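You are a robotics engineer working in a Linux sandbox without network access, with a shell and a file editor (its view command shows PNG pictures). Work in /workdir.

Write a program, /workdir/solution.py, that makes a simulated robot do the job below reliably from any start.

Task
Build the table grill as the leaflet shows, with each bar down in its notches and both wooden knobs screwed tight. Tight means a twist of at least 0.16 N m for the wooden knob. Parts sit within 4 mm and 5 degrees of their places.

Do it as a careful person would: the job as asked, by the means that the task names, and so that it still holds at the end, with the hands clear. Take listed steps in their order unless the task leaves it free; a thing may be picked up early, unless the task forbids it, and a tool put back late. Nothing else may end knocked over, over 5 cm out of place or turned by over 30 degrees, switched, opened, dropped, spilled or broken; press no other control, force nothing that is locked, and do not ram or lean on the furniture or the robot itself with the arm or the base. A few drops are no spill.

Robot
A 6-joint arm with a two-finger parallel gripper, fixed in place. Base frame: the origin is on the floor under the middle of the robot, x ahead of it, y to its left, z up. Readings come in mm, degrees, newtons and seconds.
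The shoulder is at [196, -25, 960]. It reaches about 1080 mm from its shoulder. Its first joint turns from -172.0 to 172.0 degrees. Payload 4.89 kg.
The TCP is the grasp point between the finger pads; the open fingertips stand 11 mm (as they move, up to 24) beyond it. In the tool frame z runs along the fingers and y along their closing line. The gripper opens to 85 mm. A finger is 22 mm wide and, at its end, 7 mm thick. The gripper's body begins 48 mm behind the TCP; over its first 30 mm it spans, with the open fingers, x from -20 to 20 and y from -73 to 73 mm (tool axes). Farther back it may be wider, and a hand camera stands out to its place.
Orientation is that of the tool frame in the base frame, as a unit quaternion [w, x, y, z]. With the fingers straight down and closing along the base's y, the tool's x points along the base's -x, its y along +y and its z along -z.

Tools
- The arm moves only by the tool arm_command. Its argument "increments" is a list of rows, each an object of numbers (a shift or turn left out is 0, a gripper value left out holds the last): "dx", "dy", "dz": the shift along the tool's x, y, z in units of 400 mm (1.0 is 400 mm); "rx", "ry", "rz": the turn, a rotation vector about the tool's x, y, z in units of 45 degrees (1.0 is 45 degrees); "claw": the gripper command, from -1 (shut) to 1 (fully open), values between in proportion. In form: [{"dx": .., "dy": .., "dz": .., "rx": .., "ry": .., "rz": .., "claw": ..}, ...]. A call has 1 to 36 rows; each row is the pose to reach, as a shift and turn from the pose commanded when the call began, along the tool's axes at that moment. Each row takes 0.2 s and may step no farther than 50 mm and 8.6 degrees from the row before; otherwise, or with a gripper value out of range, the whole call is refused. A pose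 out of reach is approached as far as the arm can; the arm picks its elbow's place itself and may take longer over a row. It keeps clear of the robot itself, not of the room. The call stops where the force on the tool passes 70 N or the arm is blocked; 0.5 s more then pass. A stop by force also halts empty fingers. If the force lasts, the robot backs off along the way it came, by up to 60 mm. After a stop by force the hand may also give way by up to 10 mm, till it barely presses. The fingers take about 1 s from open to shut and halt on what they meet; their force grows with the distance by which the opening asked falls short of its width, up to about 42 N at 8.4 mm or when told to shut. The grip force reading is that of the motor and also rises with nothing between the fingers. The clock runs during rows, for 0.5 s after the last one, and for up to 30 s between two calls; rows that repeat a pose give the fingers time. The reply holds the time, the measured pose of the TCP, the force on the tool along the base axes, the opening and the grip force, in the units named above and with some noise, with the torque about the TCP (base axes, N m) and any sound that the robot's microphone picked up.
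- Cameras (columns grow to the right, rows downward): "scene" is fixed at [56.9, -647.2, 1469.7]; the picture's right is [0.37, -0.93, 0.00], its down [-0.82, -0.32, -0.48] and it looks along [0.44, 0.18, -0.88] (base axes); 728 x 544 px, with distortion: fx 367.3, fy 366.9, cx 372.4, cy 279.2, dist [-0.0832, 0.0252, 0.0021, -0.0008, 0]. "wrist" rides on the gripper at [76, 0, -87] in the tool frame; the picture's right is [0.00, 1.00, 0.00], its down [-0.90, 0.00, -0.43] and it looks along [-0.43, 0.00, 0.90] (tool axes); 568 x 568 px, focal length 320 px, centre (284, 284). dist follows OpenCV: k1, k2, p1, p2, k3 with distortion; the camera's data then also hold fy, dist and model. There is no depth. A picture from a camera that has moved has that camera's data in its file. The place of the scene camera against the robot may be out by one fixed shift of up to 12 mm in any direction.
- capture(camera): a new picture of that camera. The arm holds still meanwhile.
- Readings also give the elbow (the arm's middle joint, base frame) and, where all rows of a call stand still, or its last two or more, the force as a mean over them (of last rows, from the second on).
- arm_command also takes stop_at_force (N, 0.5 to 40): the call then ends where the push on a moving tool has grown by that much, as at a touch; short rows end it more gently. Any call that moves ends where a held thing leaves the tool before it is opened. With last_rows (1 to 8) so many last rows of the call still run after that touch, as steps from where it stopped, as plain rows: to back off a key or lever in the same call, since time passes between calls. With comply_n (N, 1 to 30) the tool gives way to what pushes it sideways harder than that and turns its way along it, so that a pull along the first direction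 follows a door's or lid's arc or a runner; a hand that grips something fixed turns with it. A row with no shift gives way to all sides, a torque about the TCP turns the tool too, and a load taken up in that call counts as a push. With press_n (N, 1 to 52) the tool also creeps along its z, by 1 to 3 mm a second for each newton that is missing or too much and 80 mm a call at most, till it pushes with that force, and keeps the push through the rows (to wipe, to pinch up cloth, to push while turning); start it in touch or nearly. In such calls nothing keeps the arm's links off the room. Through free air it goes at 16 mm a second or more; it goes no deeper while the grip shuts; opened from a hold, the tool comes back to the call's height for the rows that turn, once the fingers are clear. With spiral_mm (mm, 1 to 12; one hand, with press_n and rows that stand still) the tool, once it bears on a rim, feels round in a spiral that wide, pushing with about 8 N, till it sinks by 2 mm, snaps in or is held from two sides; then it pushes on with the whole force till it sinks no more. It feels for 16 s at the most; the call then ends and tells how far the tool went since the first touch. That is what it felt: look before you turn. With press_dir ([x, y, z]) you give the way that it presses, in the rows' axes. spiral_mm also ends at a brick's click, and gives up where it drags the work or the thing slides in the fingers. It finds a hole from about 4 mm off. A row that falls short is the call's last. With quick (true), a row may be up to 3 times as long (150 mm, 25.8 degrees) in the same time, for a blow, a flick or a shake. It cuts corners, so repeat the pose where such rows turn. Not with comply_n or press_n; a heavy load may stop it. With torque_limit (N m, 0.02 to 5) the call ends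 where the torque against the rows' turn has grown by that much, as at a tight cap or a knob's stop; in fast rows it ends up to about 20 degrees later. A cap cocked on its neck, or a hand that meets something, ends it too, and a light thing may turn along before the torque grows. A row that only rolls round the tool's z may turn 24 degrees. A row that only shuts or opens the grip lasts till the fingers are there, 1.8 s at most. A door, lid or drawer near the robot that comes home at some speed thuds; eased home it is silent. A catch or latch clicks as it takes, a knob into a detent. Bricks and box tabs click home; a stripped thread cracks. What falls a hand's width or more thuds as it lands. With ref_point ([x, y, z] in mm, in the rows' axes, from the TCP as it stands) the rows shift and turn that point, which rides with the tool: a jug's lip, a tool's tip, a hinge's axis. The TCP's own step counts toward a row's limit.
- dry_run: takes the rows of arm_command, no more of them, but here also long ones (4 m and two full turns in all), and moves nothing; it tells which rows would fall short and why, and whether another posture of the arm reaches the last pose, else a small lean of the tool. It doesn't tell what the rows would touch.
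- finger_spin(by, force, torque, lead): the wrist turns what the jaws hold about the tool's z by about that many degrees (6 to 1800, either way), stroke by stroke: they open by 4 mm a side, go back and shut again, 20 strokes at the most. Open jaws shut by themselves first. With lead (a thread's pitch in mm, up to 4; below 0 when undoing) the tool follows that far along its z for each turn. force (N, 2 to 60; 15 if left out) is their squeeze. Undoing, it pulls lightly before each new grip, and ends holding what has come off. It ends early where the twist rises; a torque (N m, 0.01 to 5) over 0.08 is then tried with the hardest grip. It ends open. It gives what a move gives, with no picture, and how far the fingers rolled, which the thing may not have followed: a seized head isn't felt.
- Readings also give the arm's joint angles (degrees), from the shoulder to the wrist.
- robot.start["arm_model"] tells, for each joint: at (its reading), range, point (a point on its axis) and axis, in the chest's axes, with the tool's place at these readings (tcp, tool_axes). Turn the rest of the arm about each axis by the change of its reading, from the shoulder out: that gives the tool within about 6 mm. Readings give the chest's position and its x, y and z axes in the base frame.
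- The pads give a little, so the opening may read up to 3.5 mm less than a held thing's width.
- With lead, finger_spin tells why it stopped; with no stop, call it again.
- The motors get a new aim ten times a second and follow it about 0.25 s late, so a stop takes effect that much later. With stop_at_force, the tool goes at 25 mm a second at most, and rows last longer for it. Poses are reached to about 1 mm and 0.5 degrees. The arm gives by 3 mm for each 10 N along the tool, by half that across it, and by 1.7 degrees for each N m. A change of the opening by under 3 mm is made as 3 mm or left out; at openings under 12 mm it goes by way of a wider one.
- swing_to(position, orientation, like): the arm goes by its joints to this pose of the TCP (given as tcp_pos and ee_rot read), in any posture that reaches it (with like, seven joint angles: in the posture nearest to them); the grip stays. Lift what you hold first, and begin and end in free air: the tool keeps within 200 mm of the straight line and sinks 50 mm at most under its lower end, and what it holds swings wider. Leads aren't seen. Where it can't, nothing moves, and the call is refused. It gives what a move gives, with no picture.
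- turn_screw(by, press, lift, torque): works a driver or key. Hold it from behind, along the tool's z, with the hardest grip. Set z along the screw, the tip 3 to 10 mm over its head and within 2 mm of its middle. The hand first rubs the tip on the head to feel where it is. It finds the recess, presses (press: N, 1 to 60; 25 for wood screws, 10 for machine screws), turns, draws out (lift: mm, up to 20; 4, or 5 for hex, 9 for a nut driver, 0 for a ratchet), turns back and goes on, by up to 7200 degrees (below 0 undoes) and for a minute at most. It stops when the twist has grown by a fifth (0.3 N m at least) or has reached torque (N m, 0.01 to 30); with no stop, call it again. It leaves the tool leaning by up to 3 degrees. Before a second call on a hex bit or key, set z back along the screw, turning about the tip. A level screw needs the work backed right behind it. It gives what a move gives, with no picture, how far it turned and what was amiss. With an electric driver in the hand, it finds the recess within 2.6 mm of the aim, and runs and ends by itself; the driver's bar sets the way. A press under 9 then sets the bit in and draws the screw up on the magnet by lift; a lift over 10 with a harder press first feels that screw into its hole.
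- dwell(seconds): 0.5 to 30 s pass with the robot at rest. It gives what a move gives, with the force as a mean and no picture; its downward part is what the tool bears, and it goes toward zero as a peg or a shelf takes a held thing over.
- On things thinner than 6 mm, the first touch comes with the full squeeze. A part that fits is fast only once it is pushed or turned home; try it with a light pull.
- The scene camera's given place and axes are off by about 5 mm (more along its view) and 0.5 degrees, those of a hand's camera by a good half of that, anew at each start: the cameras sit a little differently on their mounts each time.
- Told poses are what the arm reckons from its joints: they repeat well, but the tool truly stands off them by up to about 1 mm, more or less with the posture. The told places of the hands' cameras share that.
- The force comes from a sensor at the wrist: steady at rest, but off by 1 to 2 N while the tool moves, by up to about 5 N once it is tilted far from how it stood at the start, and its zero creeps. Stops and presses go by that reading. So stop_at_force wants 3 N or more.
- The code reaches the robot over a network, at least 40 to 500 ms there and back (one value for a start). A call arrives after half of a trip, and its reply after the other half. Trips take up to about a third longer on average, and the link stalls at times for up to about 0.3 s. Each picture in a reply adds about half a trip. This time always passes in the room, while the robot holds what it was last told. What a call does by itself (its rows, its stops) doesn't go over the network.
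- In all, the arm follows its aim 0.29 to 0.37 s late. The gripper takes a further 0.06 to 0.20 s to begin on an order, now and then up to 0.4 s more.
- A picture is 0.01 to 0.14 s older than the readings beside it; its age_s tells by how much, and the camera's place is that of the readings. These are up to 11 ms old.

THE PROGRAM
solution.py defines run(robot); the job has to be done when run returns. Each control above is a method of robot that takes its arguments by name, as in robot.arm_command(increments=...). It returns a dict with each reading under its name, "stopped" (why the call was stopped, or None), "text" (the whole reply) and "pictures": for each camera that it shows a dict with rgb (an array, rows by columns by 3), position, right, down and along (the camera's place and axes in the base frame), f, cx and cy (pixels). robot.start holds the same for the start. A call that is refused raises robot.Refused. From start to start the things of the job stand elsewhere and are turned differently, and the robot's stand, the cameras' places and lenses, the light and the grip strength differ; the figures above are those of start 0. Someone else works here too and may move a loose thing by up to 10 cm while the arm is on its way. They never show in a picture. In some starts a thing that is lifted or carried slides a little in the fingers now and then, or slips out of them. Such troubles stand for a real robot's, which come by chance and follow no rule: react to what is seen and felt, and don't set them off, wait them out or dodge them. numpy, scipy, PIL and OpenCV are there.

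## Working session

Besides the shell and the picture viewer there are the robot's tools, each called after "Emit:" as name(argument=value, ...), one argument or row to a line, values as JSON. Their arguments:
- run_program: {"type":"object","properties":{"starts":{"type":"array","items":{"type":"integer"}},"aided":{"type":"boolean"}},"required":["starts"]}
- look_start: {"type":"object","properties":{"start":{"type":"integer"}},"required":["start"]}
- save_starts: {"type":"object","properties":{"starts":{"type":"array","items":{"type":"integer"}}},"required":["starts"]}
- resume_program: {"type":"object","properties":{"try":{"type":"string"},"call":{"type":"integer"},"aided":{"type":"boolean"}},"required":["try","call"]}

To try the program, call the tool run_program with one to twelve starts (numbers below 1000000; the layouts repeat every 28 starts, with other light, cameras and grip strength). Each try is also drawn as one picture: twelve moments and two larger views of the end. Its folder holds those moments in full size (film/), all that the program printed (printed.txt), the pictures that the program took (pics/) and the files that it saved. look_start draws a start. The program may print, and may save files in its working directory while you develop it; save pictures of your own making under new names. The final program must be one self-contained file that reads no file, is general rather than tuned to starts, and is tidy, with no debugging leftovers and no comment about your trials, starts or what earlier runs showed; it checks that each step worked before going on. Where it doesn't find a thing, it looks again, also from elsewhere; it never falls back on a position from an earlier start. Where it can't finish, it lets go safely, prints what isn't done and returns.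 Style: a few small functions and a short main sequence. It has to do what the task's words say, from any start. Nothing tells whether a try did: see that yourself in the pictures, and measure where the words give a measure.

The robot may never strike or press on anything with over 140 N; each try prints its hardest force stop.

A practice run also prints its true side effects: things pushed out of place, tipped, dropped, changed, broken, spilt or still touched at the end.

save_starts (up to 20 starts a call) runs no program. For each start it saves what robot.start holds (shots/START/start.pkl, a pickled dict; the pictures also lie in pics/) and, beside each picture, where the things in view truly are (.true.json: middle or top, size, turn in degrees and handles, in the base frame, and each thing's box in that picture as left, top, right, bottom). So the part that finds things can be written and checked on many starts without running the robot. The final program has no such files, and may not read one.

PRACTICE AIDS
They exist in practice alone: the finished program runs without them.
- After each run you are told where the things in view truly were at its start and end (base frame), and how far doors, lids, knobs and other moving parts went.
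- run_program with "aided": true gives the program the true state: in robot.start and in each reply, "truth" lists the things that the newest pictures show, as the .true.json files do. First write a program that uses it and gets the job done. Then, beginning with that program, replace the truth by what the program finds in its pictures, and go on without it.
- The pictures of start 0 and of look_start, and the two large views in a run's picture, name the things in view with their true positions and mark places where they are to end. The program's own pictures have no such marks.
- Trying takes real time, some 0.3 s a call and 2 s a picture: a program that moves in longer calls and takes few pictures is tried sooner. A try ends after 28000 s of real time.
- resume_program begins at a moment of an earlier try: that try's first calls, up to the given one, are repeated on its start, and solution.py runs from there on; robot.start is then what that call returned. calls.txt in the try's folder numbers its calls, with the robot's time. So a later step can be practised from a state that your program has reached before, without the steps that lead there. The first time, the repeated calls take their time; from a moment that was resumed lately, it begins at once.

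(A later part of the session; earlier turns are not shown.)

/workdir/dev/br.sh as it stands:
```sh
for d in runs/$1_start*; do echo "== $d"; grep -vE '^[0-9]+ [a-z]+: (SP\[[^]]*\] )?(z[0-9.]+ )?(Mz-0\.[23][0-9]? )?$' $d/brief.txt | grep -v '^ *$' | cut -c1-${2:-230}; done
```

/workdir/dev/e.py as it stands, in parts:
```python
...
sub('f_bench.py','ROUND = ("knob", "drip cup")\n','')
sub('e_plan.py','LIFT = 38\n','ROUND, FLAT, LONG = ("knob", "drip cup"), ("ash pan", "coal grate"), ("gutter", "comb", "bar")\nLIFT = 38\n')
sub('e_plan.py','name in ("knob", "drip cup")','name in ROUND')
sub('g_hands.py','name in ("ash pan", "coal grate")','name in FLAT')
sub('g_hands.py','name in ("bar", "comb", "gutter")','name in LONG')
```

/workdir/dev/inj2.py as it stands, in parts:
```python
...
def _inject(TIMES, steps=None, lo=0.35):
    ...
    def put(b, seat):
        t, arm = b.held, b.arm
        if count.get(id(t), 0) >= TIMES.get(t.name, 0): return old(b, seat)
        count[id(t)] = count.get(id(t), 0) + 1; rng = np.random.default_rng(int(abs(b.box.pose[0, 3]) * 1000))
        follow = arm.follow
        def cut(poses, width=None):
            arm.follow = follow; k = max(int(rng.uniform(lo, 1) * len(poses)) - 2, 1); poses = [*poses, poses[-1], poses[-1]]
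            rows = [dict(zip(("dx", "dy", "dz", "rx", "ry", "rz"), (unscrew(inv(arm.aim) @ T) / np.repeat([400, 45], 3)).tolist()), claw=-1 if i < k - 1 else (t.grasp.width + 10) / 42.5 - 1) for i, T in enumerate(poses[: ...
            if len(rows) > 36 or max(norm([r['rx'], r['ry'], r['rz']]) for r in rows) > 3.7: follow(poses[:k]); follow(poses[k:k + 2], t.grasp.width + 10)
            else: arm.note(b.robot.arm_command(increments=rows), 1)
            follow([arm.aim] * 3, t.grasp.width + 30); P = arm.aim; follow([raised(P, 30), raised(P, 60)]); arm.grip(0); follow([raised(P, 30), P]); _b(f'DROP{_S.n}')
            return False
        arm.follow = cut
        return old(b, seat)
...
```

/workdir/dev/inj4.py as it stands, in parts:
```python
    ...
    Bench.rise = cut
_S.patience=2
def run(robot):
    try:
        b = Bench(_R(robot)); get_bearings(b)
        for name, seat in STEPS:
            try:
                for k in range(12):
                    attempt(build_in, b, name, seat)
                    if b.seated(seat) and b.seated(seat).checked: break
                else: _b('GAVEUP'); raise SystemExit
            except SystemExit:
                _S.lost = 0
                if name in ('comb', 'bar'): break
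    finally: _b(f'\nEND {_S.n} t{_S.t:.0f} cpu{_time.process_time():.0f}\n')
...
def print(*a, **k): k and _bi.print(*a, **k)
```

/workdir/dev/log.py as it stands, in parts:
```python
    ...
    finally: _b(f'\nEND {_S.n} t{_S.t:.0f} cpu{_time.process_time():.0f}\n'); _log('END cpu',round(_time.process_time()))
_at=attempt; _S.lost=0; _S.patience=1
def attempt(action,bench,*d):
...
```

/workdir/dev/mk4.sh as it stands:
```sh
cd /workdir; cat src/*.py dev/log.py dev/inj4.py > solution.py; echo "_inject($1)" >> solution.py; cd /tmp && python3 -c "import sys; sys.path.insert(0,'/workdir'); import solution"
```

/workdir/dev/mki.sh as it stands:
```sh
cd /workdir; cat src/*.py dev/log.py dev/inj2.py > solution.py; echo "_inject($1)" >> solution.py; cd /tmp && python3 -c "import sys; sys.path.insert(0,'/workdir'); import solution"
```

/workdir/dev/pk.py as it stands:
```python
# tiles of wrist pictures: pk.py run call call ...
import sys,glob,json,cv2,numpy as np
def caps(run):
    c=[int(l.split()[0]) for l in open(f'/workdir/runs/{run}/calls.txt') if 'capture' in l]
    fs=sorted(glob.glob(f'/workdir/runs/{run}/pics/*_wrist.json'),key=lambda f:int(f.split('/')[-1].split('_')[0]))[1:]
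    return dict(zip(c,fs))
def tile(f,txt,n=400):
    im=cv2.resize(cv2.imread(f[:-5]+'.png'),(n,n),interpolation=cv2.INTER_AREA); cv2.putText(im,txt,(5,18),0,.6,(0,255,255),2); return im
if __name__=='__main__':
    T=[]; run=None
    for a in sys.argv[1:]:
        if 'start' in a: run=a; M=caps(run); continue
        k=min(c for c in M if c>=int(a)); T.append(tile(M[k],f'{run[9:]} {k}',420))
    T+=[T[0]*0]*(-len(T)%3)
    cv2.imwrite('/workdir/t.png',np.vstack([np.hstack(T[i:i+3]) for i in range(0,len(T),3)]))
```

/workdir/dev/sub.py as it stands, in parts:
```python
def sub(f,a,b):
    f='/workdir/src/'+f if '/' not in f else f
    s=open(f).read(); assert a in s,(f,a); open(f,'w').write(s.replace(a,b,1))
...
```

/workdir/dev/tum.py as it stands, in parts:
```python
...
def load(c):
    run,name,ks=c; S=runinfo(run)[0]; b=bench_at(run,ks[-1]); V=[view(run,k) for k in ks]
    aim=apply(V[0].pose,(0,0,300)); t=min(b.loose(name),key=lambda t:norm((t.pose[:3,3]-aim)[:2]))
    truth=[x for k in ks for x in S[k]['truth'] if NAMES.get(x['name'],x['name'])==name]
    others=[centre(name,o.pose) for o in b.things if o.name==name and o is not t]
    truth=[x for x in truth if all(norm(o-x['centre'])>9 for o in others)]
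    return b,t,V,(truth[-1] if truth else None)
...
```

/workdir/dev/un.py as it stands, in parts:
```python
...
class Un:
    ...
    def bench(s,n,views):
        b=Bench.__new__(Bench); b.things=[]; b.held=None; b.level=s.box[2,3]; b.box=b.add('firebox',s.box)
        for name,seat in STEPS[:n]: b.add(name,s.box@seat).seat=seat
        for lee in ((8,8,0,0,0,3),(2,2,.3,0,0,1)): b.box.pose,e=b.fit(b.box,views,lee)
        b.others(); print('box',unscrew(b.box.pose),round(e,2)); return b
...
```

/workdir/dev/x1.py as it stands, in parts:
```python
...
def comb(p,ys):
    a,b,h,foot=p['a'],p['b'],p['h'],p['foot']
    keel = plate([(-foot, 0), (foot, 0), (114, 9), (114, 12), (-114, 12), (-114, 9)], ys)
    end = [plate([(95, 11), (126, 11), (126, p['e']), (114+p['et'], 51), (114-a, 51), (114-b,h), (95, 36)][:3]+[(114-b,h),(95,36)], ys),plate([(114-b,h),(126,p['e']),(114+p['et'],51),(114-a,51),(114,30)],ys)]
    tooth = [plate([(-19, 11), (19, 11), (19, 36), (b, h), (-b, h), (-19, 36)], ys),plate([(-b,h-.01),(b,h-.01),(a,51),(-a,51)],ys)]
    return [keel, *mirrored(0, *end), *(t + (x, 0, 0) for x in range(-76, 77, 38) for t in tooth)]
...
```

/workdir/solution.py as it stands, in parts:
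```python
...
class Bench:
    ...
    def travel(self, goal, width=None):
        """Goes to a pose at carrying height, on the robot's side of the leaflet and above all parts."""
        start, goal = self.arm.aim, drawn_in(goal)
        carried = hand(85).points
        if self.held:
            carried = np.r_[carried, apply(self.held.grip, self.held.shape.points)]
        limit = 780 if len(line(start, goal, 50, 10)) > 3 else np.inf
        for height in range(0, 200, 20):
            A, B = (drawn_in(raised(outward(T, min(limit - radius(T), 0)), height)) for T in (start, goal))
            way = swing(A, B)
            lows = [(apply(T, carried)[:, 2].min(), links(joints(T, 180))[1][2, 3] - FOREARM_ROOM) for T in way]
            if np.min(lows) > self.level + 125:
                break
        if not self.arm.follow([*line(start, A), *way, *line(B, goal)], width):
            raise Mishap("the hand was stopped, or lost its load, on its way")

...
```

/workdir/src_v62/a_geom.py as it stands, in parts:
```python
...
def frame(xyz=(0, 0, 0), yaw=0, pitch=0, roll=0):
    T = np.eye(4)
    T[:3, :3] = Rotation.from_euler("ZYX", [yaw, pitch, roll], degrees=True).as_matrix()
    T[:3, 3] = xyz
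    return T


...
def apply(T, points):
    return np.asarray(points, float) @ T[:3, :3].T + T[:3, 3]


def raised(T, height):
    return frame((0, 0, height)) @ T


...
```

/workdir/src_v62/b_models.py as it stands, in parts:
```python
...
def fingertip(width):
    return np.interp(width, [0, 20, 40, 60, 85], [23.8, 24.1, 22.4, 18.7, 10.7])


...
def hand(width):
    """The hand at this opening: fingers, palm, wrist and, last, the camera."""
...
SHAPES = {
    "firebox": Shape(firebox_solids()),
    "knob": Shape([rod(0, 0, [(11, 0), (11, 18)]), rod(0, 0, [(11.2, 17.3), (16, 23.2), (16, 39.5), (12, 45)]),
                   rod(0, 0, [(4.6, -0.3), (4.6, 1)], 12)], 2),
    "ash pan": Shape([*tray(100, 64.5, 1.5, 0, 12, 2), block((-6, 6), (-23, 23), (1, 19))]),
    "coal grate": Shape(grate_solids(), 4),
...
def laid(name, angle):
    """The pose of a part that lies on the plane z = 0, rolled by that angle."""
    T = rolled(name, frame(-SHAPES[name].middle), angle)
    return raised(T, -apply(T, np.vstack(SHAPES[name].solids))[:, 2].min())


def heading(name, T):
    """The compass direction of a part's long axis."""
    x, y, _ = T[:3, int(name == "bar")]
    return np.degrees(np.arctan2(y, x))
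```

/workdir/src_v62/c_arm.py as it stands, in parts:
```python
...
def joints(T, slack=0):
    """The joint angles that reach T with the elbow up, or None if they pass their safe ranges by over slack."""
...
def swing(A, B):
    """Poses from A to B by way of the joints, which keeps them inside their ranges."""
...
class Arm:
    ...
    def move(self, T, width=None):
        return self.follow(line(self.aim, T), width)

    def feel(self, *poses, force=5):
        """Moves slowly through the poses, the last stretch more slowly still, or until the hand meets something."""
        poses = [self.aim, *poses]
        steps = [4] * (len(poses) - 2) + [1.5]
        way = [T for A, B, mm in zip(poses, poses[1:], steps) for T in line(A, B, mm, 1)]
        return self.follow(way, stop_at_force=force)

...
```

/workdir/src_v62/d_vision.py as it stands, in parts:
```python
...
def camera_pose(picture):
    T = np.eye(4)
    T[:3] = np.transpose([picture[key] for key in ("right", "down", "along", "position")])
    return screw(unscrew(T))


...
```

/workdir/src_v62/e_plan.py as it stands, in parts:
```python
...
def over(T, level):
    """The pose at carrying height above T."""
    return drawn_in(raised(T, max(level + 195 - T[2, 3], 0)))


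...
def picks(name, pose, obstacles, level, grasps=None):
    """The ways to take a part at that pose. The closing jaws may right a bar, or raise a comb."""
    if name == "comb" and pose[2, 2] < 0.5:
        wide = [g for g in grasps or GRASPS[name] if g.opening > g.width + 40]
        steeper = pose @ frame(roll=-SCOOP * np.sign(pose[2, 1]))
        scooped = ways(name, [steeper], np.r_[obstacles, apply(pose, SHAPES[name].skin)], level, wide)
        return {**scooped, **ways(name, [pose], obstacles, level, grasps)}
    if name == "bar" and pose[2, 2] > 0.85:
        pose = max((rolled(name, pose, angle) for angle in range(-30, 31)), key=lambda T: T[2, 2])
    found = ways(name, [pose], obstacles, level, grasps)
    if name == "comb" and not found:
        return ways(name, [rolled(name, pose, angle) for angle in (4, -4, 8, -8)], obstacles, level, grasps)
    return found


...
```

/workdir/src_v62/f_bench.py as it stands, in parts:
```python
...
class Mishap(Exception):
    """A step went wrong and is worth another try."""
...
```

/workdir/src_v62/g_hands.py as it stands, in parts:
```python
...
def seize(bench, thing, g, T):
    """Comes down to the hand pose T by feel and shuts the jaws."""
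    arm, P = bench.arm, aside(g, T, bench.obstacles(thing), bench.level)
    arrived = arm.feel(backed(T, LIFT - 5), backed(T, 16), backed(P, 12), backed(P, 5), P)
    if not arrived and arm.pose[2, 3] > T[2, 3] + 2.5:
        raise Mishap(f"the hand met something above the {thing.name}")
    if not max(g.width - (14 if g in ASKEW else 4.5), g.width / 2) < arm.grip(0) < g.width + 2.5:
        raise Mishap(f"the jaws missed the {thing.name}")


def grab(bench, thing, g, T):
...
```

```bash
cd /workdir && awk '$1>=207 && $1<=262' runs/064_start11/log.txt | cut -c1-170; python dev/pk.py 064_start11 344 352 361 363 404 406
```

```text
209  938   fit coal grate 1 4 0.79 [-0.7 -0.4  0.3  0.  -0.  -0.1]  true[-0.4  0.6 -0.9] tilt0
209  938   fit coal grate 2 4 0.79 [-0.6 -0.4  0.5 -0.  -0.  -0.1]  true[-0.4  0.6 -1.1] tilt0
210  943     arm_co stop_a=5 [911.7 482.  781.3] F [-0.6 -1.1 -0.3] Mz -0.01 w 54.3 
211  945     arm_co [911.5 482.  781.4] F [-1.  -1.2  0. ] Mz -0.1 w 36.0 
212  947     arm_co [907.5 480.4 855.3] F [-0.2  0.  -1.8] Mz -0.01 w 2.1 row 5: the held thing left th
214  951     arm_co [907.5 480.5 855.3] F [-0.1 -0.7 -0.9] Mz 0.01 w 0.0 
214  951 !! MISHAP take .
214  951 build_in coal grate 
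221  968 tumbled true[-0.6,0.7,-0.4],tilt0/1 cpu13
221  968 sight coal grate True true[-0.6  0.7 -0.4] tilt0 cpu13
221  968   grasp 18 w39 lean 20 slant 0 q6 -44
221  968 take coal grate  
224  988   fit coal grate 1 4 0.51 [-3.7 -0.1  0.7 -0.  -0.   0.1]  true[-26.9 -53.2  -1. ] tilt0
224  988   fit coal grate 4 4 0.58 [-0.  -0.2  0.4 -0.   0.   0.1]  true[-30.5 -53.1  -0.8] tilt0
225  992     arm_co stop_a=5 [911.2 481.9 782. ] F [-0.8 -0.7 -0.2] Mz -0.01 w 54.0 
226  994     arm_co [911.2 482.  782.2] F [-0.7 -0.5 -0.6] Mz -0.01 w 0.0 
226  994 !! MISHAP take the jaws missed the coal grate
226  994 build_in coal grate 
227  996     arm_co [911.2 482.  782.2] F [-0.6 -0.8 -0.2] Mz -0.01 w 8.1 
235 1014 tumbled true[-1.1,0.8,-0.9],tilt0/1 cpu13
235 1014 sight coal grate True true[-1.1  0.8 -0.9] tilt0 cpu13
235 1014   grasp 1 w14.4 lean 10 slant -0 q6 47
235 1014 take coal grate  
238 1036   fit coal grate 1 4 0.85 [-0.1  0.1 -0.3  0.   0.   0.1]  true[-1.   0.8 -0.6] tilt0
238 1036   fit coal grate 4 4 0.82 [-0.   0.  -0.2 -0.  -0.   0. ]  true[-1.1  0.8 -0.7] tilt0
239 1041     arm_co stop_a=5 [881.8 435.8 782.4] F [-0.3 -0.6  0.1] Mz 0.02 w 30.0 
240 1042     arm_co [881.8 436.  782.5] F [-0.2 -0.3 -0.1] Mz 0.03 w 14.1 
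241 1045     arm_co stop_a=10 [891.8 441.9 782.4] F [-0.1 -1.  -4.8] Mz 0.03 w 14.1 
242 1048 put 
245 1052   in hand true [15.2  0.1 10.3] 62
245 1052   fit coal grate 1 0.5 0.12 [-0.  -0.1  0.1 -0.1  0.1 -0.2] hand true[-12.6   0.  -12.1] tilt62
245 1052   fit coal grate 1 0.034652142381846975 0.15 [ 0.1  0.1 -4.8  0.4  7.4 -0.5] hand true[-11.3  -0.1 -13.9] tilt62
245 1052   fit firebox 1 4 0.71 [-0.4 -0.3 -0.1 -0.  -0.   0.2]  true[-1.1  0.8 -0.3] tilt0
246 1054     arm_co stop_a=4 [848.3 156.  899. ] F [-0.9 -0.9 -3.3] Mz 0.04 w 14.1 row 4: the force on the tool 
247 1057     arm_co press_=7 [848.  156.  898.9] F [-1.7 -0.8  1.5] Mz 0.05 w 14.1 
248 1066     arm_co press_=7 spiral=4 [849.3 155.4 863. ] F [-0.6 -0.4 -2.8] Mz 0.06 w 14.1 row 11: it sank and bears aga ch: [1.0, -0.4, -36.0]
252 1071   in hand true [ 6.5  0.2 10.9] 16
252 1071   fit coal grate 1 0.5 0.40 [ 0.3 -0.1 -0.2  0.1 -0.2 -0.1] hand true[ -3.7   0.2 -11.3] tilt16
252 1071   fit coal grate 1 0.02674848479095775 0.39 [-0.  -0.  -0.3 -0.2  2.1  0.2] hand true[-3.6  0.2 -8.4] tilt16
252 1071   fit firebox 1 4 0.62 [-0.1  0.2  0.1 -0.  -0.   0. ]  true[-1.   0.6 -0.4] tilt0
253 1075     arm_co stop_a=4 [848.9 155.9 863. ] F [-0.4 -0.7 -3.1] Mz 0.04 w 14.1 row 13: the force on the tool
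254 1078     arm_co press_=7 [848.7 155.6 863. ] F [-0.3 -0.3  2.3] Mz 0.03 w 14.1 
255 1084     arm_co press_=7 spiral=4 [850.3 155.7 845.2] F [-0.4 -0.5 -2.3] Mz 0.06 w 14.1 row 11: it sank and bears aga uch: [1.6, 0.1, -17.5]
256 1084   fit coal grate 1 1 0.71 [ 1.8 -0.   0.4 -0.1  0.  -0. ]  true[-0.3  0.3 -1.5] tilt0
256 1084   fit coal grate 1 1 0.27 [ 0.5 -0.   1.1  0.5  0.4  0.9]  true[ -1.2   0.2 -11.4] tilt0
256 1084   let go at z 62.2
257 1086     arm_co [850.3 155.7 845.2] F [-0.2 -0.8 -0.4] Mz 0.01 w 29.7 
259 1088 inspect coal grate
262 1092   fit firebox 2 4 0.76 [ 0.   0.  -0.2 -0.   0.   0. ]  true[-1.1  0.6 -0.2] tilt0
262 1092   fit coal grate 2 0.7 0.66 [ 1.9  0.1  0.4 -0.1  0.  -0.1]  true[-0.4  0.2 -1.3] tilt0
262 1092   fit coal grate 2 5 0.66 [ 1.9  0.1  0.3 -0.1  0.  -0.1]  true[-0.5  0.2 -1.2] tilt0
262 1092 build_in drip cup 
```

View /workdir/t.png

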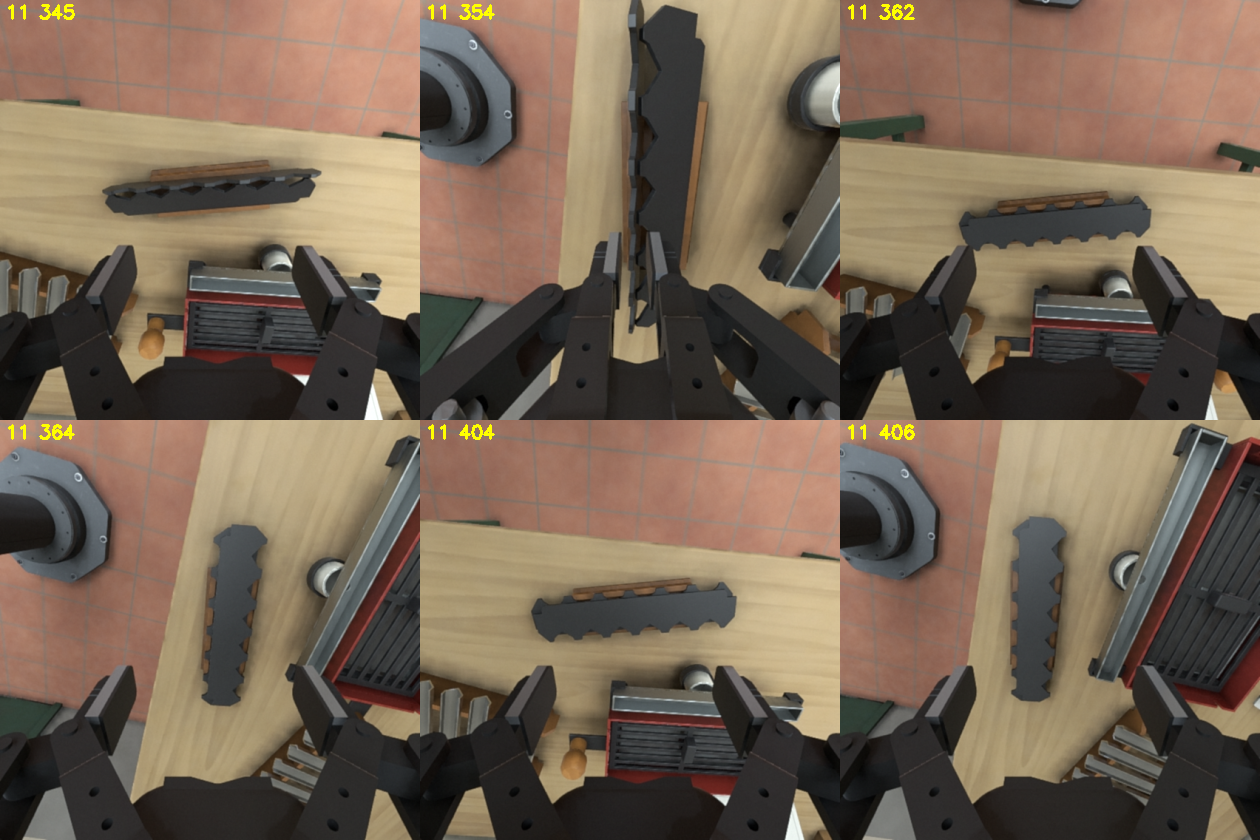

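```bash
cd /workdir && python - <<'E'
s=open('dev/inj2.py').read(); t=open('dev/inj4.py').read()
s=s.replace("""        if count.get(id(t), 0) >= TIMES.get(t.name, 0): return old(b, seat)
        count[id(t)] = count.get(id(t), 0) + 1; rng""","""        if not hasattr(t, 'no'): t.no = count[t.name] = count.get(t.name, -1) + 1; t.drops = TIMES.get(t.name, ()).count(t.no)
        if not t.drops: return old(b, seat)
        t.drops -= 1; rng""").replace("abs(b.box.pose[0, 3]) * 1000","abs(t.source[0, 3]) * 1000")
s=s[:s.index('def run(')]+t[t.index('_S.patience=2'):].replace('patience=2','patience=1')
open('dev/inj2.py','w').write(s)
E
sh dev/mki.sh '{"coal grate":[0],"drip cup":[0],"gutter":[0],"comb":[1],"bar":[1,4]},None,0.05'
```

```text
(no output)
```

Emit:
run_program(
  starts=[6,13,19,25],
  aided=true,
)

```text
start 6: the program ran to its end; ended at 1056 s after 296 calls; force stops 0; side effects: grill cup is still touched; picture: runs/065_start6/film.png
truly, at the start (base frame, mm): grill firebox middle [832.0, 201.0, 793.0], turned -79.0 degrees; ash pan middle [642.0, 584.0, 759.0], turned -65.0 degrees; coal grate middle [886.0, 563.0, 760.0], turned 16.0 degrees; notched comb middle [603.0, 231.0, 781.0], turned -100.0 degrees; notched comb middle [641.0, 224.0, 781.0], turned -100.0 degrees; grill bar middle [810.0, -35.0, 791.0], turned -90.0 degrees; grill bar middle [810.0, -73.0, 791.0], turned -90.0 degrees; grill bar middle [810.0, -111.0, 791.0], turned -90.0 degrees; grill bar middle [810.0, -149.0, 791.0], turned -90.0 degrees; grill bar middle [810.0, -187.0, 791.0], turned -90.0 degrees; grill bar middle [810.0, -225.0, 791.0], turned -90.0 degrees; drip cup middle [649.0, 7.0, 765.0], turned 149.0 degrees; fat gutter middle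 [590.0, -120.0, 759.0], turned -86.0 degrees; wooden knob middle [662.0, -130.0, 772.0], turned -108.0 degrees; wooden knob middle [713.0, -345.0, 766.0], turned 19.0 degrees; comb stand middle [622.0, 227.0, 758.0], turned -100.0 degrees
truly, at the end (base frame, mm): grill firebox middle [831.0, 200.0, 793.0], turned -79.0 degrees; ash pan middle [855.0, 204.0, 791.0], turned -79.0 degrees; coal grate middle [856.0, 204.0, 813.0], turned -79.0 degrees; notched comb middle [603.0, 231.0, 781.0], turned -100.0 degrees; notched comb middle [641.0, 224.0, 781.0], turned -100.0 degrees; grill bar middle [810.0, -35.0, 791.0], turned -90.0 degrees; grill bar middle [810.0, -73.0, 791.0], turned -90.0 degrees; grill bar middle [810.0, -111.0, 791.0], turned -90.0 degrees; grill bar middle [810.0, -149.0, 791.0], turned -90.0 degrees; grill bar middle [810.0, -187.0, 791.0], turned -90.0 degrees; grill bar middle [810.0, -225.0, 791.0], turned -90.0 degrees; drip cup middle [655.0, 51.0, 1065.0], turned 24.0 degrees; fat gutter middle [590.0, -120.0, 759.0], turned -86.0 degrees; wooden knob middle [886.0, 49.0, 839.0], turned -86.0 degrees; wooden knob middle [825.0, 360.0, 839.0], turned -64.0 degrees; comb stand middle [622.0, 227.0, 758.0], turned -100.0 degrees

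start 13: the program ran to its end; ended at 1908 s after 470 calls; force stops 0; side effects: grill coal grate was dropped, not set down; grill comb0 was dropped, not set down; grill gutter was dropped, not set down; picture: runs/065_start13/film.png
truly, at the start (base frame, mm): grill firebox middle [787.0, 74.0, 793.0], turned -100.0 degrees; ash pan middle [641.0, 425.0, 759.0], turned 82.0 degrees; coal grate middle [960.0, 416.0, 760.0], turned -97.0 degrees; notched comb middle [544.0, 107.0, 781.0], turned -105.0 degrees; notched comb middle [580.0, 97.0, 781.0], turned -105.0 degrees; grill bar middle [833.0, -179.0, 791.0], turned -94.0 degrees; grill bar middle [830.0, -217.0, 791.0], turned -94.0 degrees; grill bar middle [828.0, -255.0, 791.0], turned -94.0 degrees; grill bar middle [825.0, -293.0, 791.0], turned -94.0 degrees; grill bar middle [823.0, -330.0, 791.0], turned -94.0 degrees; grill bar middle [820.0, -368.0, 791.0], turned -94.0 degrees; drip cup middle [672.0, -182.0, 765.0], turned 74.0 degrees; fat gutter middle [525.0, -162.0, 759.0], turned -92.0 degrees; wooden knob middle [687.0, -403.0, 766.0], turned -89.0 degrees; wooden knob middle [639.0, -255.0, 766.0], turned -26.0 degrees; comb stand middle [562.0, 102.0, 758.0], turned -105.0 degrees
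truly, at the end (base frame, mm): grill firebox middle [787.0, 74.0, 793.0], turned -100.0 degrees; ash pan middle [811.0, 70.0, 791.0], turned 80.0 degrees; coal grate middle [811.0, 70.0, 813.0], turned -100.0 degrees; notched comb middle [723.0, 262.0, 752.0], turned -164.0 degrees; notched comb middle [762.0, 79.0, 834.0], turned -100.0 degrees; grill bar middle [833.0, -179.0, 791.0], turned -94.0 degrees; grill bar middle [830.0, -217.0, 791.0], turned -94.0 degrees; grill bar middle [828.0, -255.0, 791.0], turned -94.0 degrees; grill bar middle [825.0, -293.0, 791.0], turned -94.0 degrees; grill bar middle [823.0, -330.0, 791.0], turned -94.0 degrees; grill bar middle [820.0, -368.0, 791.0], turned -94.0 degrees; drip cup middle [820.0, -69.0, 768.0], turned -102.0 degrees; fat gutter middle [716.0, 86.0, 827.0], turned 80.0 degrees; wooden knob middle [783.0, -86.0, 839.0], turned -54.0 degrees; wooden knob middle [840.0, 225.0, 839.0], turned -78.0 degrees; comb stand middle [562.0, 102.0, 758.0], turned -105.0 degrees

start 19: the program ran to its end; ended at 2555 s after 593 calls; force stops 0; side effects: grill comb0 is still touched; grill gutter was dropped, not set down; grill coal grate was dropped, not set down; grill comb0 was dropped, not set down; picture: runs/065_start19/film.png
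truly, at the start (base frame, mm): grill firebox middle [780.0, 109.0, 793.0], turned -87.0 degrees; ash pan middle [633.0, 548.0, 759.0], turned 86.0 degrees; coal grate middle [876.0, 435.0, 760.0], turned -153.0 degrees; notched comb middle [577.0, 107.0, 781.0], turned -84.0 degrees; notched comb middle [614.0, 112.0, 781.0], turned -84.0 degrees; grill bar middle [824.0, -130.0, 791.0], turned -88.0 degrees; grill bar middle [826.0, -168.0, 791.0], turned -88.0 degrees; grill bar middle [827.0, -206.0, 791.0], turned -88.0 degrees; grill bar middle [828.0, -244.0, 791.0], turned -88.0 degrees; grill bar middle [829.0, -282.0, 791.0], turned -88.0 degrees; grill bar middle [831.0, -320.0, 791.0], turned -88.0 degrees; drip cup middle [670.0, -346.0, 765.0], turned -159.0 degrees; fat gutter middle [606.0, -283.0, 759.0], turned 86.0 degrees; wooden knob middle [596.0, -79.0, 766.0], turned -156.0 degrees; wooden knob middle [834.0, -446.0, 766.0], turned 132.0 degrees; comb stand middle [595.0, 110.0, 758.0], turned -84.0 degrees
truly, at the end (base frame, mm): grill firebox middle [780.0, 110.0, 793.0], turned -87.0 degrees; ash pan middle [805.0, 112.0, 791.0], turned 93.0 degrees; coal grate middle [805.0, 111.0, 813.0], turned -87.0 degrees; notched comb middle [562.0, 159.0, 752.0], turned -48.0 degrees; notched comb middle [754.0, 108.0, 834.0], turned -87.0 degrees; grill bar middle [824.0, -130.0, 791.0], turned -88.0 degrees; grill bar middle [826.0, -168.0, 791.0], turned -88.0 degrees; grill bar middle [827.0, -206.0, 791.0], turned -88.0 degrees; grill bar middle [828.0, -244.0, 791.0], turned -88.0 degrees; grill bar middle [829.0, -282.0, 791.0], turned -88.0 degrees; grill bar middle [831.0, -320.0, 791.0], turned -88.0 degrees; fat gutter middle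 [707.0, 107.0, 827.0], turned -87.0 degrees; wooden knob middle [797.0, 269.0, 839.0], turned 138.0 degrees; wooden knob middle [812.0, -47.0, 839.0], turned -93.0 degrees; comb stand middle [558.0, 76.0, 758.0], turned -48.0 degrees

start 25: the program ran to its end; ended at 1961 s after 573 calls; force stops 1, the hardest at 70 N; side effects: grill gutter was dropped, not set down; grill bar1 was dropped, not set down; grill bar4 was dropped, not set down; picture: runs/065_start25/film.png
truly, at the start (base frame, mm): grill firebox middle [762.0, 212.0, 793.0], turned -87.0 degrees; ash pan middle [627.0, 527.0, 759.0], turned 111.0 degrees; coal grate middle [822.0, 542.0, 760.0], turned -94.0 degrees; notched comb middle [539.0, 245.0, 781.0], turned -80.0 degrees; notched comb middle [577.0, 251.0, 781.0], turned -80.0 degrees; grill bar middle [854.0, -61.0, 791.0], turned -96.0 degrees; grill bar middle [850.0, -99.0, 791.0], turned -96.0 degrees; grill bar middle [846.0, -137.0, 791.0], turned -96.0 degrees; grill bar middle [843.0, -175.0, 791.0], turned -96.0 degrees; grill bar middle [839.0, -212.0, 791.0], turned -96.0 degrees; grill bar middle [835.0, -250.0, 791.0], turned -96.0 degrees; drip cup middle [611.0, 35.0, 765.0], turned 175.0 degrees; fat gutter middle [598.0, -124.0, 759.0], turned -108.0 degrees; wooden knob middle [662.0, -292.0, 766.0], turned 21.0 degrees; wooden knob middle [551.0, 45.0, 766.0], turned 66.0 degrees; comb stand middle [558.0, 248.0, 758.0], turned -80.0 degrees
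truly, at the end (base frame, mm): grill firebox middle [762.0, 212.0, 793.0], turned -87.0 degrees; ash pan middle [786.0, 213.0, 791.0], turned 93.0 degrees; coal grate middle [787.0, 213.0, 813.0], turned -87.0 degrees; notched comb middle [837.0, 216.0, 839.0], turned -87.0 degrees; notched comb middle [737.0, 210.0, 834.0], turned -87.0 degrees; grill bar middle [783.0, 308.0, 853.0], turned -86.0 degrees; grill bar middle [783.0, 270.0, 853.0], turned -86.0 degrees; grill bar middle [785.0, 232.0, 853.0], turned -86.0 degrees; grill bar middle [787.0, 194.0, 853.0], turned -86.0 degrees; grill bar middle [789.0, 156.0, 853.0], turned -86.0 degrees; grill bar middle [791.0, 118.0, 853.0], turned -86.0 degrees; drip cup middle [694.0, 301.0, 768.0], turned 7.0 degrees; fat gutter middle [691.0, 207.0, 827.0], turned 93.0 degrees; wooden knob middle [795.0, 55.0, 839.0], turned 67.0 degrees; wooden knob middle [779.0, 371.0, 839.0], turned -67.0 degrees; comb stand middle [556.0, 248.0, 758.0], turned -82.0 degrees
```

```bash
cd /workdir; cat src_v62/*.py > solution.py; sh dev/br.sh 065 260 | grep -v 'bar: z3[0-9.]* HOP *$' | sed 's/the hand was stopped, or lost its load, on its way/./'; tail -3 runs/065_start6/printed.txt
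```

```text
== runs/065_start13
SURVEY 
62 knob: DETOUR SETDOWN z16.1 
76 knob: TUM[-0.8,-0.7,-0.2],tilt90/91 z73.9 Mz-0.27 
132 grate: [142 heard: thud] DROP146 !!146 . 
146 grate: TUM[-1.1,-0.9,-0.4],tilt0/1 TUM[-1.,-1.,-0.8],tilt0/1 z52.3 
175 cup: [185 heard: thud] DROP189 !!189 . 
189 cup: TUM unseen SEEK TUM TUM !!232 no drip cup could be found and grasped ABORT 
232 gutter: [242 heard: thud] DROP246 !!246 . 
246 gutter: TUM[-1.2,-0.3,-0.2],tilt0/1 z67.4 
289 comb: [299 heard: thud] DROP303 !!303 . 
303 comb: TUM[-1.1,-0.1,-0.1],tilt27/27 TUM[-1.3,-0.2,0.3],tilt27/27 DETOUR HAUL 
322 comb: TUM[-1.,-0.1,0.4],tilt27/27 DETOUR HAUL 
337 comb: TUM[-0.6,-0.5,0.],tilt35/35 DETOUR HAUL 
352 comb: TUM[-0.8,-0.8,-0.2],tilt35/35 DETOUR HAUL 
368 comb: TUM[-0.6,-0.8,-0.3],tilt35/34 DETOUR HAUL 
383 comb: TUM[-0.9,-0.3,-0.1],tilt35/35 DETOUR HAUL 
398 comb: TUM[-1.2,-0.5,0.5],tilt90/88 DETOUR HAUL 
413 comb: TUM[-1.3,-0.7,0.4],tilt90/88 DETOUR COST119 [428 in row 7: the held thing left the too 650,185,894] !!428 the hand was stopped, or lost its load, as it rose 
428 comb: TUM[-0.8,-0.,-0.1],tilt90/91 DETOUR HAUL 
441 comb: TUM[-0.7,-0.5,-0.1],tilt90/91 DETOUR COST119 [456 in row 6: the held thing left the too 694,252,869] !!456 the hand was stopped, or lost its load, as it rose 
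456 comb: TUM[-1.1,-0.3,0.4],tilt90/88 DETOUR COST119 SETDOWN [470 in row 6: the held thing left the too 731,156,947] !!470 . GAVEUP 
END 470 t1908 cpu1040
== runs/065_start19
SURVEY 
61 knob: DETOUR SETDOWN z16.2 
75 knob: TUM[-0.8,-1.,-1.3],tilt90/90 z74.0 Mz-0.31 
131 grate: [141 heard: thud] DROP145 !!145 . 
145 grate: TUM[-1.3,-1.4,-2.4],tilt0/1 TUM[-1.2,-1.3,-2.1],tilt0/1 z53.3 
175 cup: [185 heard: thud, thud] DROP189 !!189 . 
189 cup: TUM[-0.7,-1.3,1.3],tilt180/179 TUM[-0.5,-2.,0.7],tilt180/179 DETOUR SETDOWN z17.9 
213 cup: TUM[-1.2,-0.9,-1.5],tilt90/89 DETOUR SETDOWN z-0.2 
231 cup: TUM DETOUR SETDOWN z17.2 
249 cup: TUM[-0.9,-1.1,-1.4],tilt90/89 DETOUR SETDOWN z-0.2 
268 cup: TUM DETOUR SETDOWN z18.3 
286 cup: TUM[-0.5,-0.5,-1.],tilt90/85 T(-2,1,0;5) SP[1.0,0.8,-2.3] SITS45/64 T(-2,1,1;9) SLID54/77(2,0,0,0,0,0) SP[3.4,2.4,-4.0] z28.7 
321 gutter: DROP335 !!335 . 
335 gutter: TUM TUM DETOUR COST100 SETDOWN z19.2 
360 gutter: TUM[-0.7,-1.5,-1.2],tilt90/90 DETOUR COST100 SETDOWN z6.5 
379 gutter: TUM[-0.9,-0.9,-1.6],tilt0/1 z69.3 
421 comb: [431 heard: thud] DROP435 !!435 . 
435 comb: TUM[-1.,-0.8,-0.5],tilt97/94 TUM[-1.1,-1.,-1.5],tilt97/98 DETOUR HAUL 
454 comb: TUM[-0.2,-1.3,-1.9],tilt90/92 DETOUR COST119 [469 in row 6: the held thing left the too 633,258,778] !!470 the comb didn't come up 
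470 comb: TUM[-0.4,-1.5,-1.4],tilt90/91 DETOUR COST119 !!482 the jaws missed the comb 
482 comb: TUM[-1.1,-1.6,-1.4],tilt90/91 DETOUR COST119 [496 in row 1: the held thing left the too 599,242,778] !!496 the jaws missed the comb 
496 comb: TUM[-0.8,-1.5,-1.3],tilt90/92 DETOUR COST119 [511 in row 3: the held thing left the too 587,233,777] !!512 the comb didn't come up 
512 comb: TUM[-0.4,-0.9,-1.4],tilt90/93 DETOUR COST119 [524 in row 2: the held thing left the too 572,220,778] !!524 the jaws missed the comb 
524 comb: TUM[-0.4,-1.1,-0.6],tilt90/87 DETOUR COST119 !!538 the jaws missed the comb 
538 comb: TUM[-0.3,-0.8,-1.8],tilt90/92 DETOUR COST100 [552 in row 2: the held thing left the too 601,195,778] !!552 the jaws missed the comb 
552 comb: TUM[-1.,-1.3,-1.],tilt90/88 DETOUR COST119 [567 in row 3: the held thing left the too 558,205,795] !!567 the hand was stopped, or lost its load, as it rose 
567 comb: TUM[-0.9,-1.8,-1.3],tilt90/92 DETOUR COST119 [579 in row 1: the held thing left the too 616,156,778] !!579 the jaws missed the comb 
579 comb: TUM[-0.5,-0.9,-1.2],tilt90/92 DETOUR COST119 [593 in row 2: the held thing left the too 555,204,778] !!593 the jaws missed the comb GAVEUP 
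END 593 t2555 cpu898
== runs/065_start25
SURVEY 
114 grate: [123 in row 8: the held thing left the too 809,536,944] !!123 the hand was stopped, or lost its load, as it rose 
123 grate: TUM[1.1,-1.4,0.4],tilt0/1 DROP141 !!141 . 
141 grate: TUM[1.2,-0.8,0.1],tilt24/24 TUM[1.3,-0.7,0.3],tilt24/24 z53.5 
170 cup: [180 heard: thud] DROP184 !!184 . 
184 cup: TUM[1.3,-0.6,0.2],tilt90/91 TUM[1.6,-0.6,0.5],tilt90/88 DETOUR !!197 no drip cup could be found and grasped ABORT 
197 gutter: [207 heard: thud] DROP211 !!211 . 
211 gutter: TUM[0.8,-0.9,-0.4],tilt0/2 TUM[0.6,-0.7,0.3],tilt0/1 z68.0 
260 comb: [270 heard: thud] DROP274 !!274 . 
274 comb: TUM[1.4,-1.1,-0.2],tilt97/96 TUM[1.3,-1.4,0.4],tilt97/100 DETOUR HAUL 
293 comb: TUM[0.7,-0.6,1.3],tilt90/89 DETOUR HAUL 
308 comb: TUM[0.6,-0.3,1.5],tilt90/89 DETOUR COST119 SETDOWN z54.5 
329 comb: TUM[0.2,-0.7,0.7],tilt90/91 COST90 T(6,-1,16;2) SLID61/80(3,0,6,0,-6,0) SP[-1.0,1.0,-3.2] SITS76/69 z70.5 
397 bar: [407 heard: thud] DROP411 !!411 . 
411 bar: TUM[0.3,-0.9,-0.1],tilt0/1 TUM[0.2,-0.8,0.3],tilt0/1 z101.9 
511 bar: [521 heard: thud] DROP525 !!525 . 
525 bar: TUM[1.,-1.1,-0.2],tilt3/3 TUM[1.1,-0.8,-0.],tilt3/3 z101.6 
END 573 t1960 cpu504
== runs/065_start6
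SURVEY 
28 knob: SLID64/72(2,0,0,0,4,0) SP[-2.9,6.2,-8.7] z70.0 Mz-0.23 
63 knob: z73.3 Mz-0.19 
115 grate: [125 heard: thud] DROP129 !!129 . 
129 grate: TUM[-0.,-0.7,-2.2],tilt0/1 z52.8 
152 cup: [162 heard: thud] DROP166 !!166 . 
166 cup: TUM[-0.3,-0.2,-0.1],tilt180/179 TUM[0.1,0.2,0.4],tilt180/178 DETOUR SETDOWN z15.7 
192 cup: TUM[0.3,-0.5,-1.7],tilt90/91 T(-1,-1,1;178) SLID69/91(-7,0,-3,0,-3,0) SP[1.6,-1.9,-0.3] SITS7/93 T(-1,-1,1;176) SP[-1.2,-8.9,0.0] SITS5/92 T(-1,-1,0;176) SP[4.3,4.6,-4.4] SITS0/0 !!229 the drip cup didn't go into its seat 
229 cup: SETDOWN [232 out of reach, approached as far as the arm can: row 2 (row 2] !!232 . 
232 cup: SETDOWN [234 out of reach, approached as far as the arm can: row 1 (row 1] !!234 . 
234 cup: SETDOWN [236 out of reach, approached as far as the arm can: row 1 (row 1] !!236 . 
236 cup: SETDOWN [238 out of reach, approached as far as the arm can: row 1 (row 1] !!238 . 
238 cup: SETDOWN [240 out of reach, approached as far as the arm can: row 1 (row 1] !!240 . 
240 cup: SETDOWN [242 out of reach, approached as far as the arm can: row 1 (row 1] !!242 . 
242 cup: SETDOWN [244 out of reach, approached as far as the arm can: row 1 (row 1] !!244 . 
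244 cup: SETDOWN [246 out of reach, approached as far as the arm can: row 1 (row 1] !!246 . 
246 cup: SETDOWN [248 out of reach, approached as far as the arm can: row 1 (row 1] !!248 . GAVEUP 
248 gutter: SETDOWN [250 out of reach, approached as far as the arm can: row 1 (row 1] !!250 . 
250 gutter: SETDOWN [252 out of reach, approached as far as the arm can: row 1 (row 1] !!252 . 
252 gutter: SETDOWN [254 out of reach, approached as far as the arm can: row 1 (row 1] !!254 . 
254 gutter: SETDOWN [256 out of reach, approached as far as the arm can: row 1 (row 1] !!256 . 
256 gutter: SETDOWN [258 out of reach, approached as far as the arm can: row 1 (row 1] !!258 . 
258 gutter: SETDOWN [260 out of reach, approached as far as the arm can: row 1 (row 1] !!260 . 
260 gutter: SETDOWN [262 out of reach, approached as far as the arm can: row 1 (row 1] !!262 . 
262 gutter: SETDOWN [264 out of reach, approached as far as the arm can: row 1 (row 1] !!264 . 
264 gutter: SETDOWN [266 out of reach, approached as far as the arm can: row 1 (row 1] !!266 . 
266 gutter: SETDOWN [268 out of reach, approached as far as the arm can: row 1 (row 1] !!268 . 
268 gutter: SETDOWN [270 out of reach, approached as far as the arm can: row 1 (row 1] !!270 . 
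270 gutter: SETDOWN [272 out of reach, approached as far as the arm can: row 1 (row 1] !!272 . GAVEUP 
272 comb: SETDOWN [274 out of reach, approached as far as the arm can: row 1 (row 1] !!274 . 
274 comb: SETDOWN [276 out of reach, approached as far as the arm can: row 1 (row 1] !!276 . 
276 comb: SETDOWN [278 out of reach, approached as far as the arm can: row 1 (row 1] !!278 . 
278 comb: SETDOWN [280 out of reach, approached as far as the arm can: row 1 (row 1] !!280 . 
280 comb: SETDOWN [282 out of reach, approached as far as the arm can: row 1 (row 1] !!282 . 
282 comb: SETDOWN [284 out of reach, approached as far as the arm can: row 1 (row 1] !!284 . 
284 comb: SETDOWN [286 out of reach, approached as far as the arm can: row 1 (row 1] !!286 . 
286 comb: SETDOWN [288 out of reach, approached as far as the arm can: row 1 (row 1] !!288 . 
288 comb: SETDOWN [290 out of reach, approached as far as the arm can: row 1 (row 1] !!290 . 
290 comb: SETDOWN [292 out of reach, approached as far as the arm can: row 1 (row 1] !!292 . 
292 comb: SETDOWN [294 out of reach, approached as far as the arm can: row 1 (row 1] !!294 . 
294 comb: SETDOWN [296 out of reach, approached as far as the arm can: row 1 (row 1] !!296 . GAVEUP 
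END 296 t1056 cpu131
```

```bash
cd /workdir && awk '$1>=228 && $1<=234' runs/065_start6/log.txt | cut -c1-330; grep -n "70\.[0-9]\|force on the tool passed" runs/065_start25/log.txt | grep -v fit | cut -c1-200 | head -5; awk '$1>=454 && $1<=512' runs/065_start19/log.txt | grep "arm_co\|grasp" | cut -c1-130; python dev/pk.py 065_start6 194 196 198 065_start13 191 193 195
```

```text
228  967   fit drip cup 1 1 0.00 [ 0.  0.  0. -0.  0.  0.]  true[ 0.5 -0.2  5.4] tilt179
228  967   fit drip cup 1 1 0.00 [ 0. -0. -0.  0.  0. -0.]  true[-3.4 -4.4  0.1] tilt179
229  970 !! MISHAP put the drip cup didn't go into its seat
229  970 build_in drip cup 
230  971 set_down 
232  979     arm_co [ 657.1   67.4 1065.9] F [ 1.2  3.2 -0.7] Mz 0.0 w 35.2  out of reach, approached as far as the arm can: row 2 (row 2: the arm would meet the robot's body; short by 16.0 mm and 8.0 degrees)
232  979 !! MISHAP set_down the hand was stopped, or lost its load, on its way
232  979 build_in drip cup 
233  981 set_down 
234  982     arm_co [ 657.    67.4 1066. ] F [ 0.9  3.4 -0.7] Mz 0.04 w 35.2  out of reach, approached as far as the arm can: row 1 (row 1: the arm would meet the robot's body; short by 20.0 mm and 0.0 degrees)
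234  982 !! MISHAP set_down the hand was stopped, or lost its load, on its way
234  982 build_in drip cup 
23: 50  140     arm_co stop_a=5 [778.4 370.4 869.2] F [0.7 0.  0.8] Mz 0.02 w 50.0 
24: 51  142     arm_co [778.3 370.7 869.5] F [0.3 1.1 1.3] Mz 0.03 w 32.0 
25: 52  210     finger by=1080 torque=0.25 [777.9 370.7 867.3] F [ 0.4 -0.1  0.1] Mz 0.01 w 47.6 
26: 53  278     finger by=1080 torque=0.25 [778.4 370.7 865. ] F [ 0.6 -0.1  0.1] Mz 0.01 w 47.6 
27: 54  314     finger by=1080 torque=0.25 [778.2 370.8 864.6] F [ 0.7 -0.4  0.2] Mz 0.01 w 47.3 t the wrist rose to the torqu
455 1906     arm_co [614.6 326.  797.4] F [0.3 0.6 0.3] Mz -0.03 w 8.0 
463 1924   grasp 104 w51.0 lean 2 slant 2 q6 -91
467 1963     arm_co stop_a=5 [631.7 252.4 772.7] F [0.1 0.7 1.2] Mz -0.03 w 61.2 
468 1966     arm_co [631.6 252.4 772.8] F [0.5 0.7 1. ] Mz -0.06 w 50.9 
469 1968     arm_co stop_a=10 [633.2 258.  777.8] F [1.3 1.4 5.7] Mz 0.01 w 0.0 row 6: the held thing left th
477 1988   grasp 104 w51.0 lean 2 slant 2 q6 -98
481 2028     arm_co stop_a=5 [613.7 249.3 773.1] F [0.2 0.6 1.2] Mz -0.02 w 61.2 
482 2031     arm_co [615.  249.5 777.8] F [ 2.   1.4 10.1] Mz 0.01 w 0.0 
483 2033     arm_co [614.9 249.4 778.2] F [0.3 0.6 1.6] Mz -0.02 w 8.0 
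491 2052   grasp 104 w51.0 lean 1 slant 1 q6 -107
495 2092     arm_co stop_a=5 [596.8 240.7 773.1] F [0.3 0.7 0.9] Mz 0.0 w 61.2 
496 2094     arm_co [598.9 241.5 777.8] F [2.1 1.8 4.4] Mz -0.03 w 0.0 row 1: the held thing left th
497 2097     arm_co [598.4 241.4 778. ] F [-0.7  0.3  5.4] Mz 0.01 w 7.6 
505 2117   grasp 104 w51.0 lean 2 slant 2 q6 -113
509 2157     arm_co stop_a=5 [586.7 232.2 772.5] F [-0.3  0.8  0.6] Mz -0.01 w 61.2 
510 2160     arm_co [586.5 232.2 772.6] F [0.2 1.3 0.8] Mz -0.03 w 50.9 
511 2161     arm_co stop_a=10 [586.7 233.4 777.3] F [1.8 2.2 3.9] Mz -0.01 w 23.6 row 3: the held thing left th
```

View /workdir/t.png

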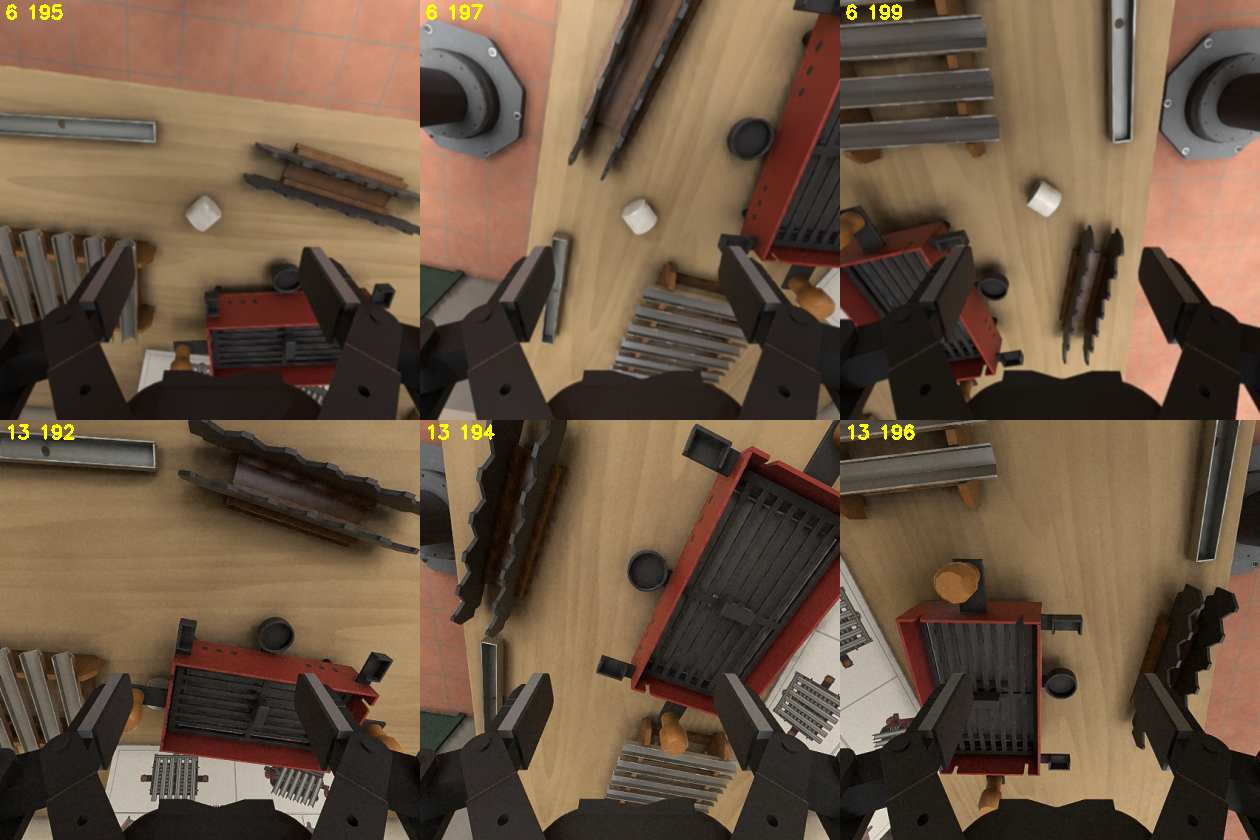

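```bash
cd /workdir && python - <<'E'
import sys; sys.path.insert(0,'dev')
from sub import *
sub('e_plan.py','''    """The ways to take a part at that pose. The closing jaws may right a bar, or raise a comb."""
''','''    """The ways to take a part at that pose. The closing jaws may right a bar, or raise a comb."""
    if name == "comb" and apply(pose, SHAPES[name].points)[:, 2].max() < level + 10:
        flat = laid(name, 90 * np.sign(pose[2, 1]))
        pose = frame((*apply(pose, SHAPES[name].middle)[:2], level), heading(name, pose)) @ flat
''')
sub('g_hands.py','''    """Comes down to the hand pose T by feel and shuts the jaws."""''','''    """Comes down to the hand pose T by feel and shuts the jaws. Fingertips that are to skim the table feel for it."""''')
sub('g_hands.py','''        raise Mishap(f"the hand met something above the {thing.name}")
''','''        raise Mishap(f"the hand met something above the {thing.name}")
    if apply(T, hand(round(g.width)).points)[:, 2].min() < bench.level + 1.8:
        arm.feel(raised(P, -8), force=4)
        arm.move(raised(arm.pose, fingertip(g.width) - fingertip(g.opening)))
''')
E
cd dev; cat > /tmp/q.py <<'E'
import sys,pickle; sys.path.insert(0,'/workdir/dev')
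from lib import *
from pk import caps
np.set_printoptions(precision=0,suppress=True)
run='065_start6'; S=pickle.load(open(f'/workdir/runs/{run}/states.pkl','rb')); M=caps(run)
for k in [c for c in M if 199<c<229]:
    p=json.load(open(M[k])); p=p.get('camera',p); T=camera_pose(p)@inv(S[k]['camera']); print(k,T[:3,3],joints(T,180))
    if k<204: G=T
A=over(T,750); B=over(G,750); print(joints(A,180),joints(B,180))
for P in swing(raised(A,120),raised(B,120))[30:42:2]: print(P[:3,3],joints(P,180))
E
python /tmp/q.py; grep -h -o "meet the robot's body" ../runs/0[3-6]*/log.txt | wc -l; grep -l "meet the robot's body" ../runs/0[3-6]*/log.txt; awk '$1>=184' ../runs/065_start25/log.txt | grep "arm_co" | awk '{s=$0; if (s ~ /70 N|passed|blocked/) print}' | cut -c1-200 | head -3; grep -o "\[[0-9]* [^]]*\]" ../runs/065_start25/brief.txt | grep -v "thud\|^\[[-0-9]*\.[0-9]*," | head
```

```text
202 [667.  63. 819.] [   0.   32.  119.  178.  107. -144.]
208 [750. 182. 895.] [-10.  39. 114. 201.  48. -31.]
212 [747. 174. 815.] [-10.  48. 112. 204.  48. -35.]
216 [746. 176. 893.] [-10.  37. 114. 196.  50. -33.]
220 [745. 166. 815.] [-11.  48. 113. 203.  47. -37.]
224 [746. 175. 893.] [-10.  37. 114. 196.  49. -33.]
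228 [750. 179. 810.] [-10.  49. 112. 205.  49. -35.]
[-10.  31. 113. 188.  49. -35.] [   0.   17.  115.  159.  107. -144.]
35
../runs/046_start64/log.txt
../runs/065_start6/log.txt
[123 in row 8: the held thing left the too 809,536,944]
```

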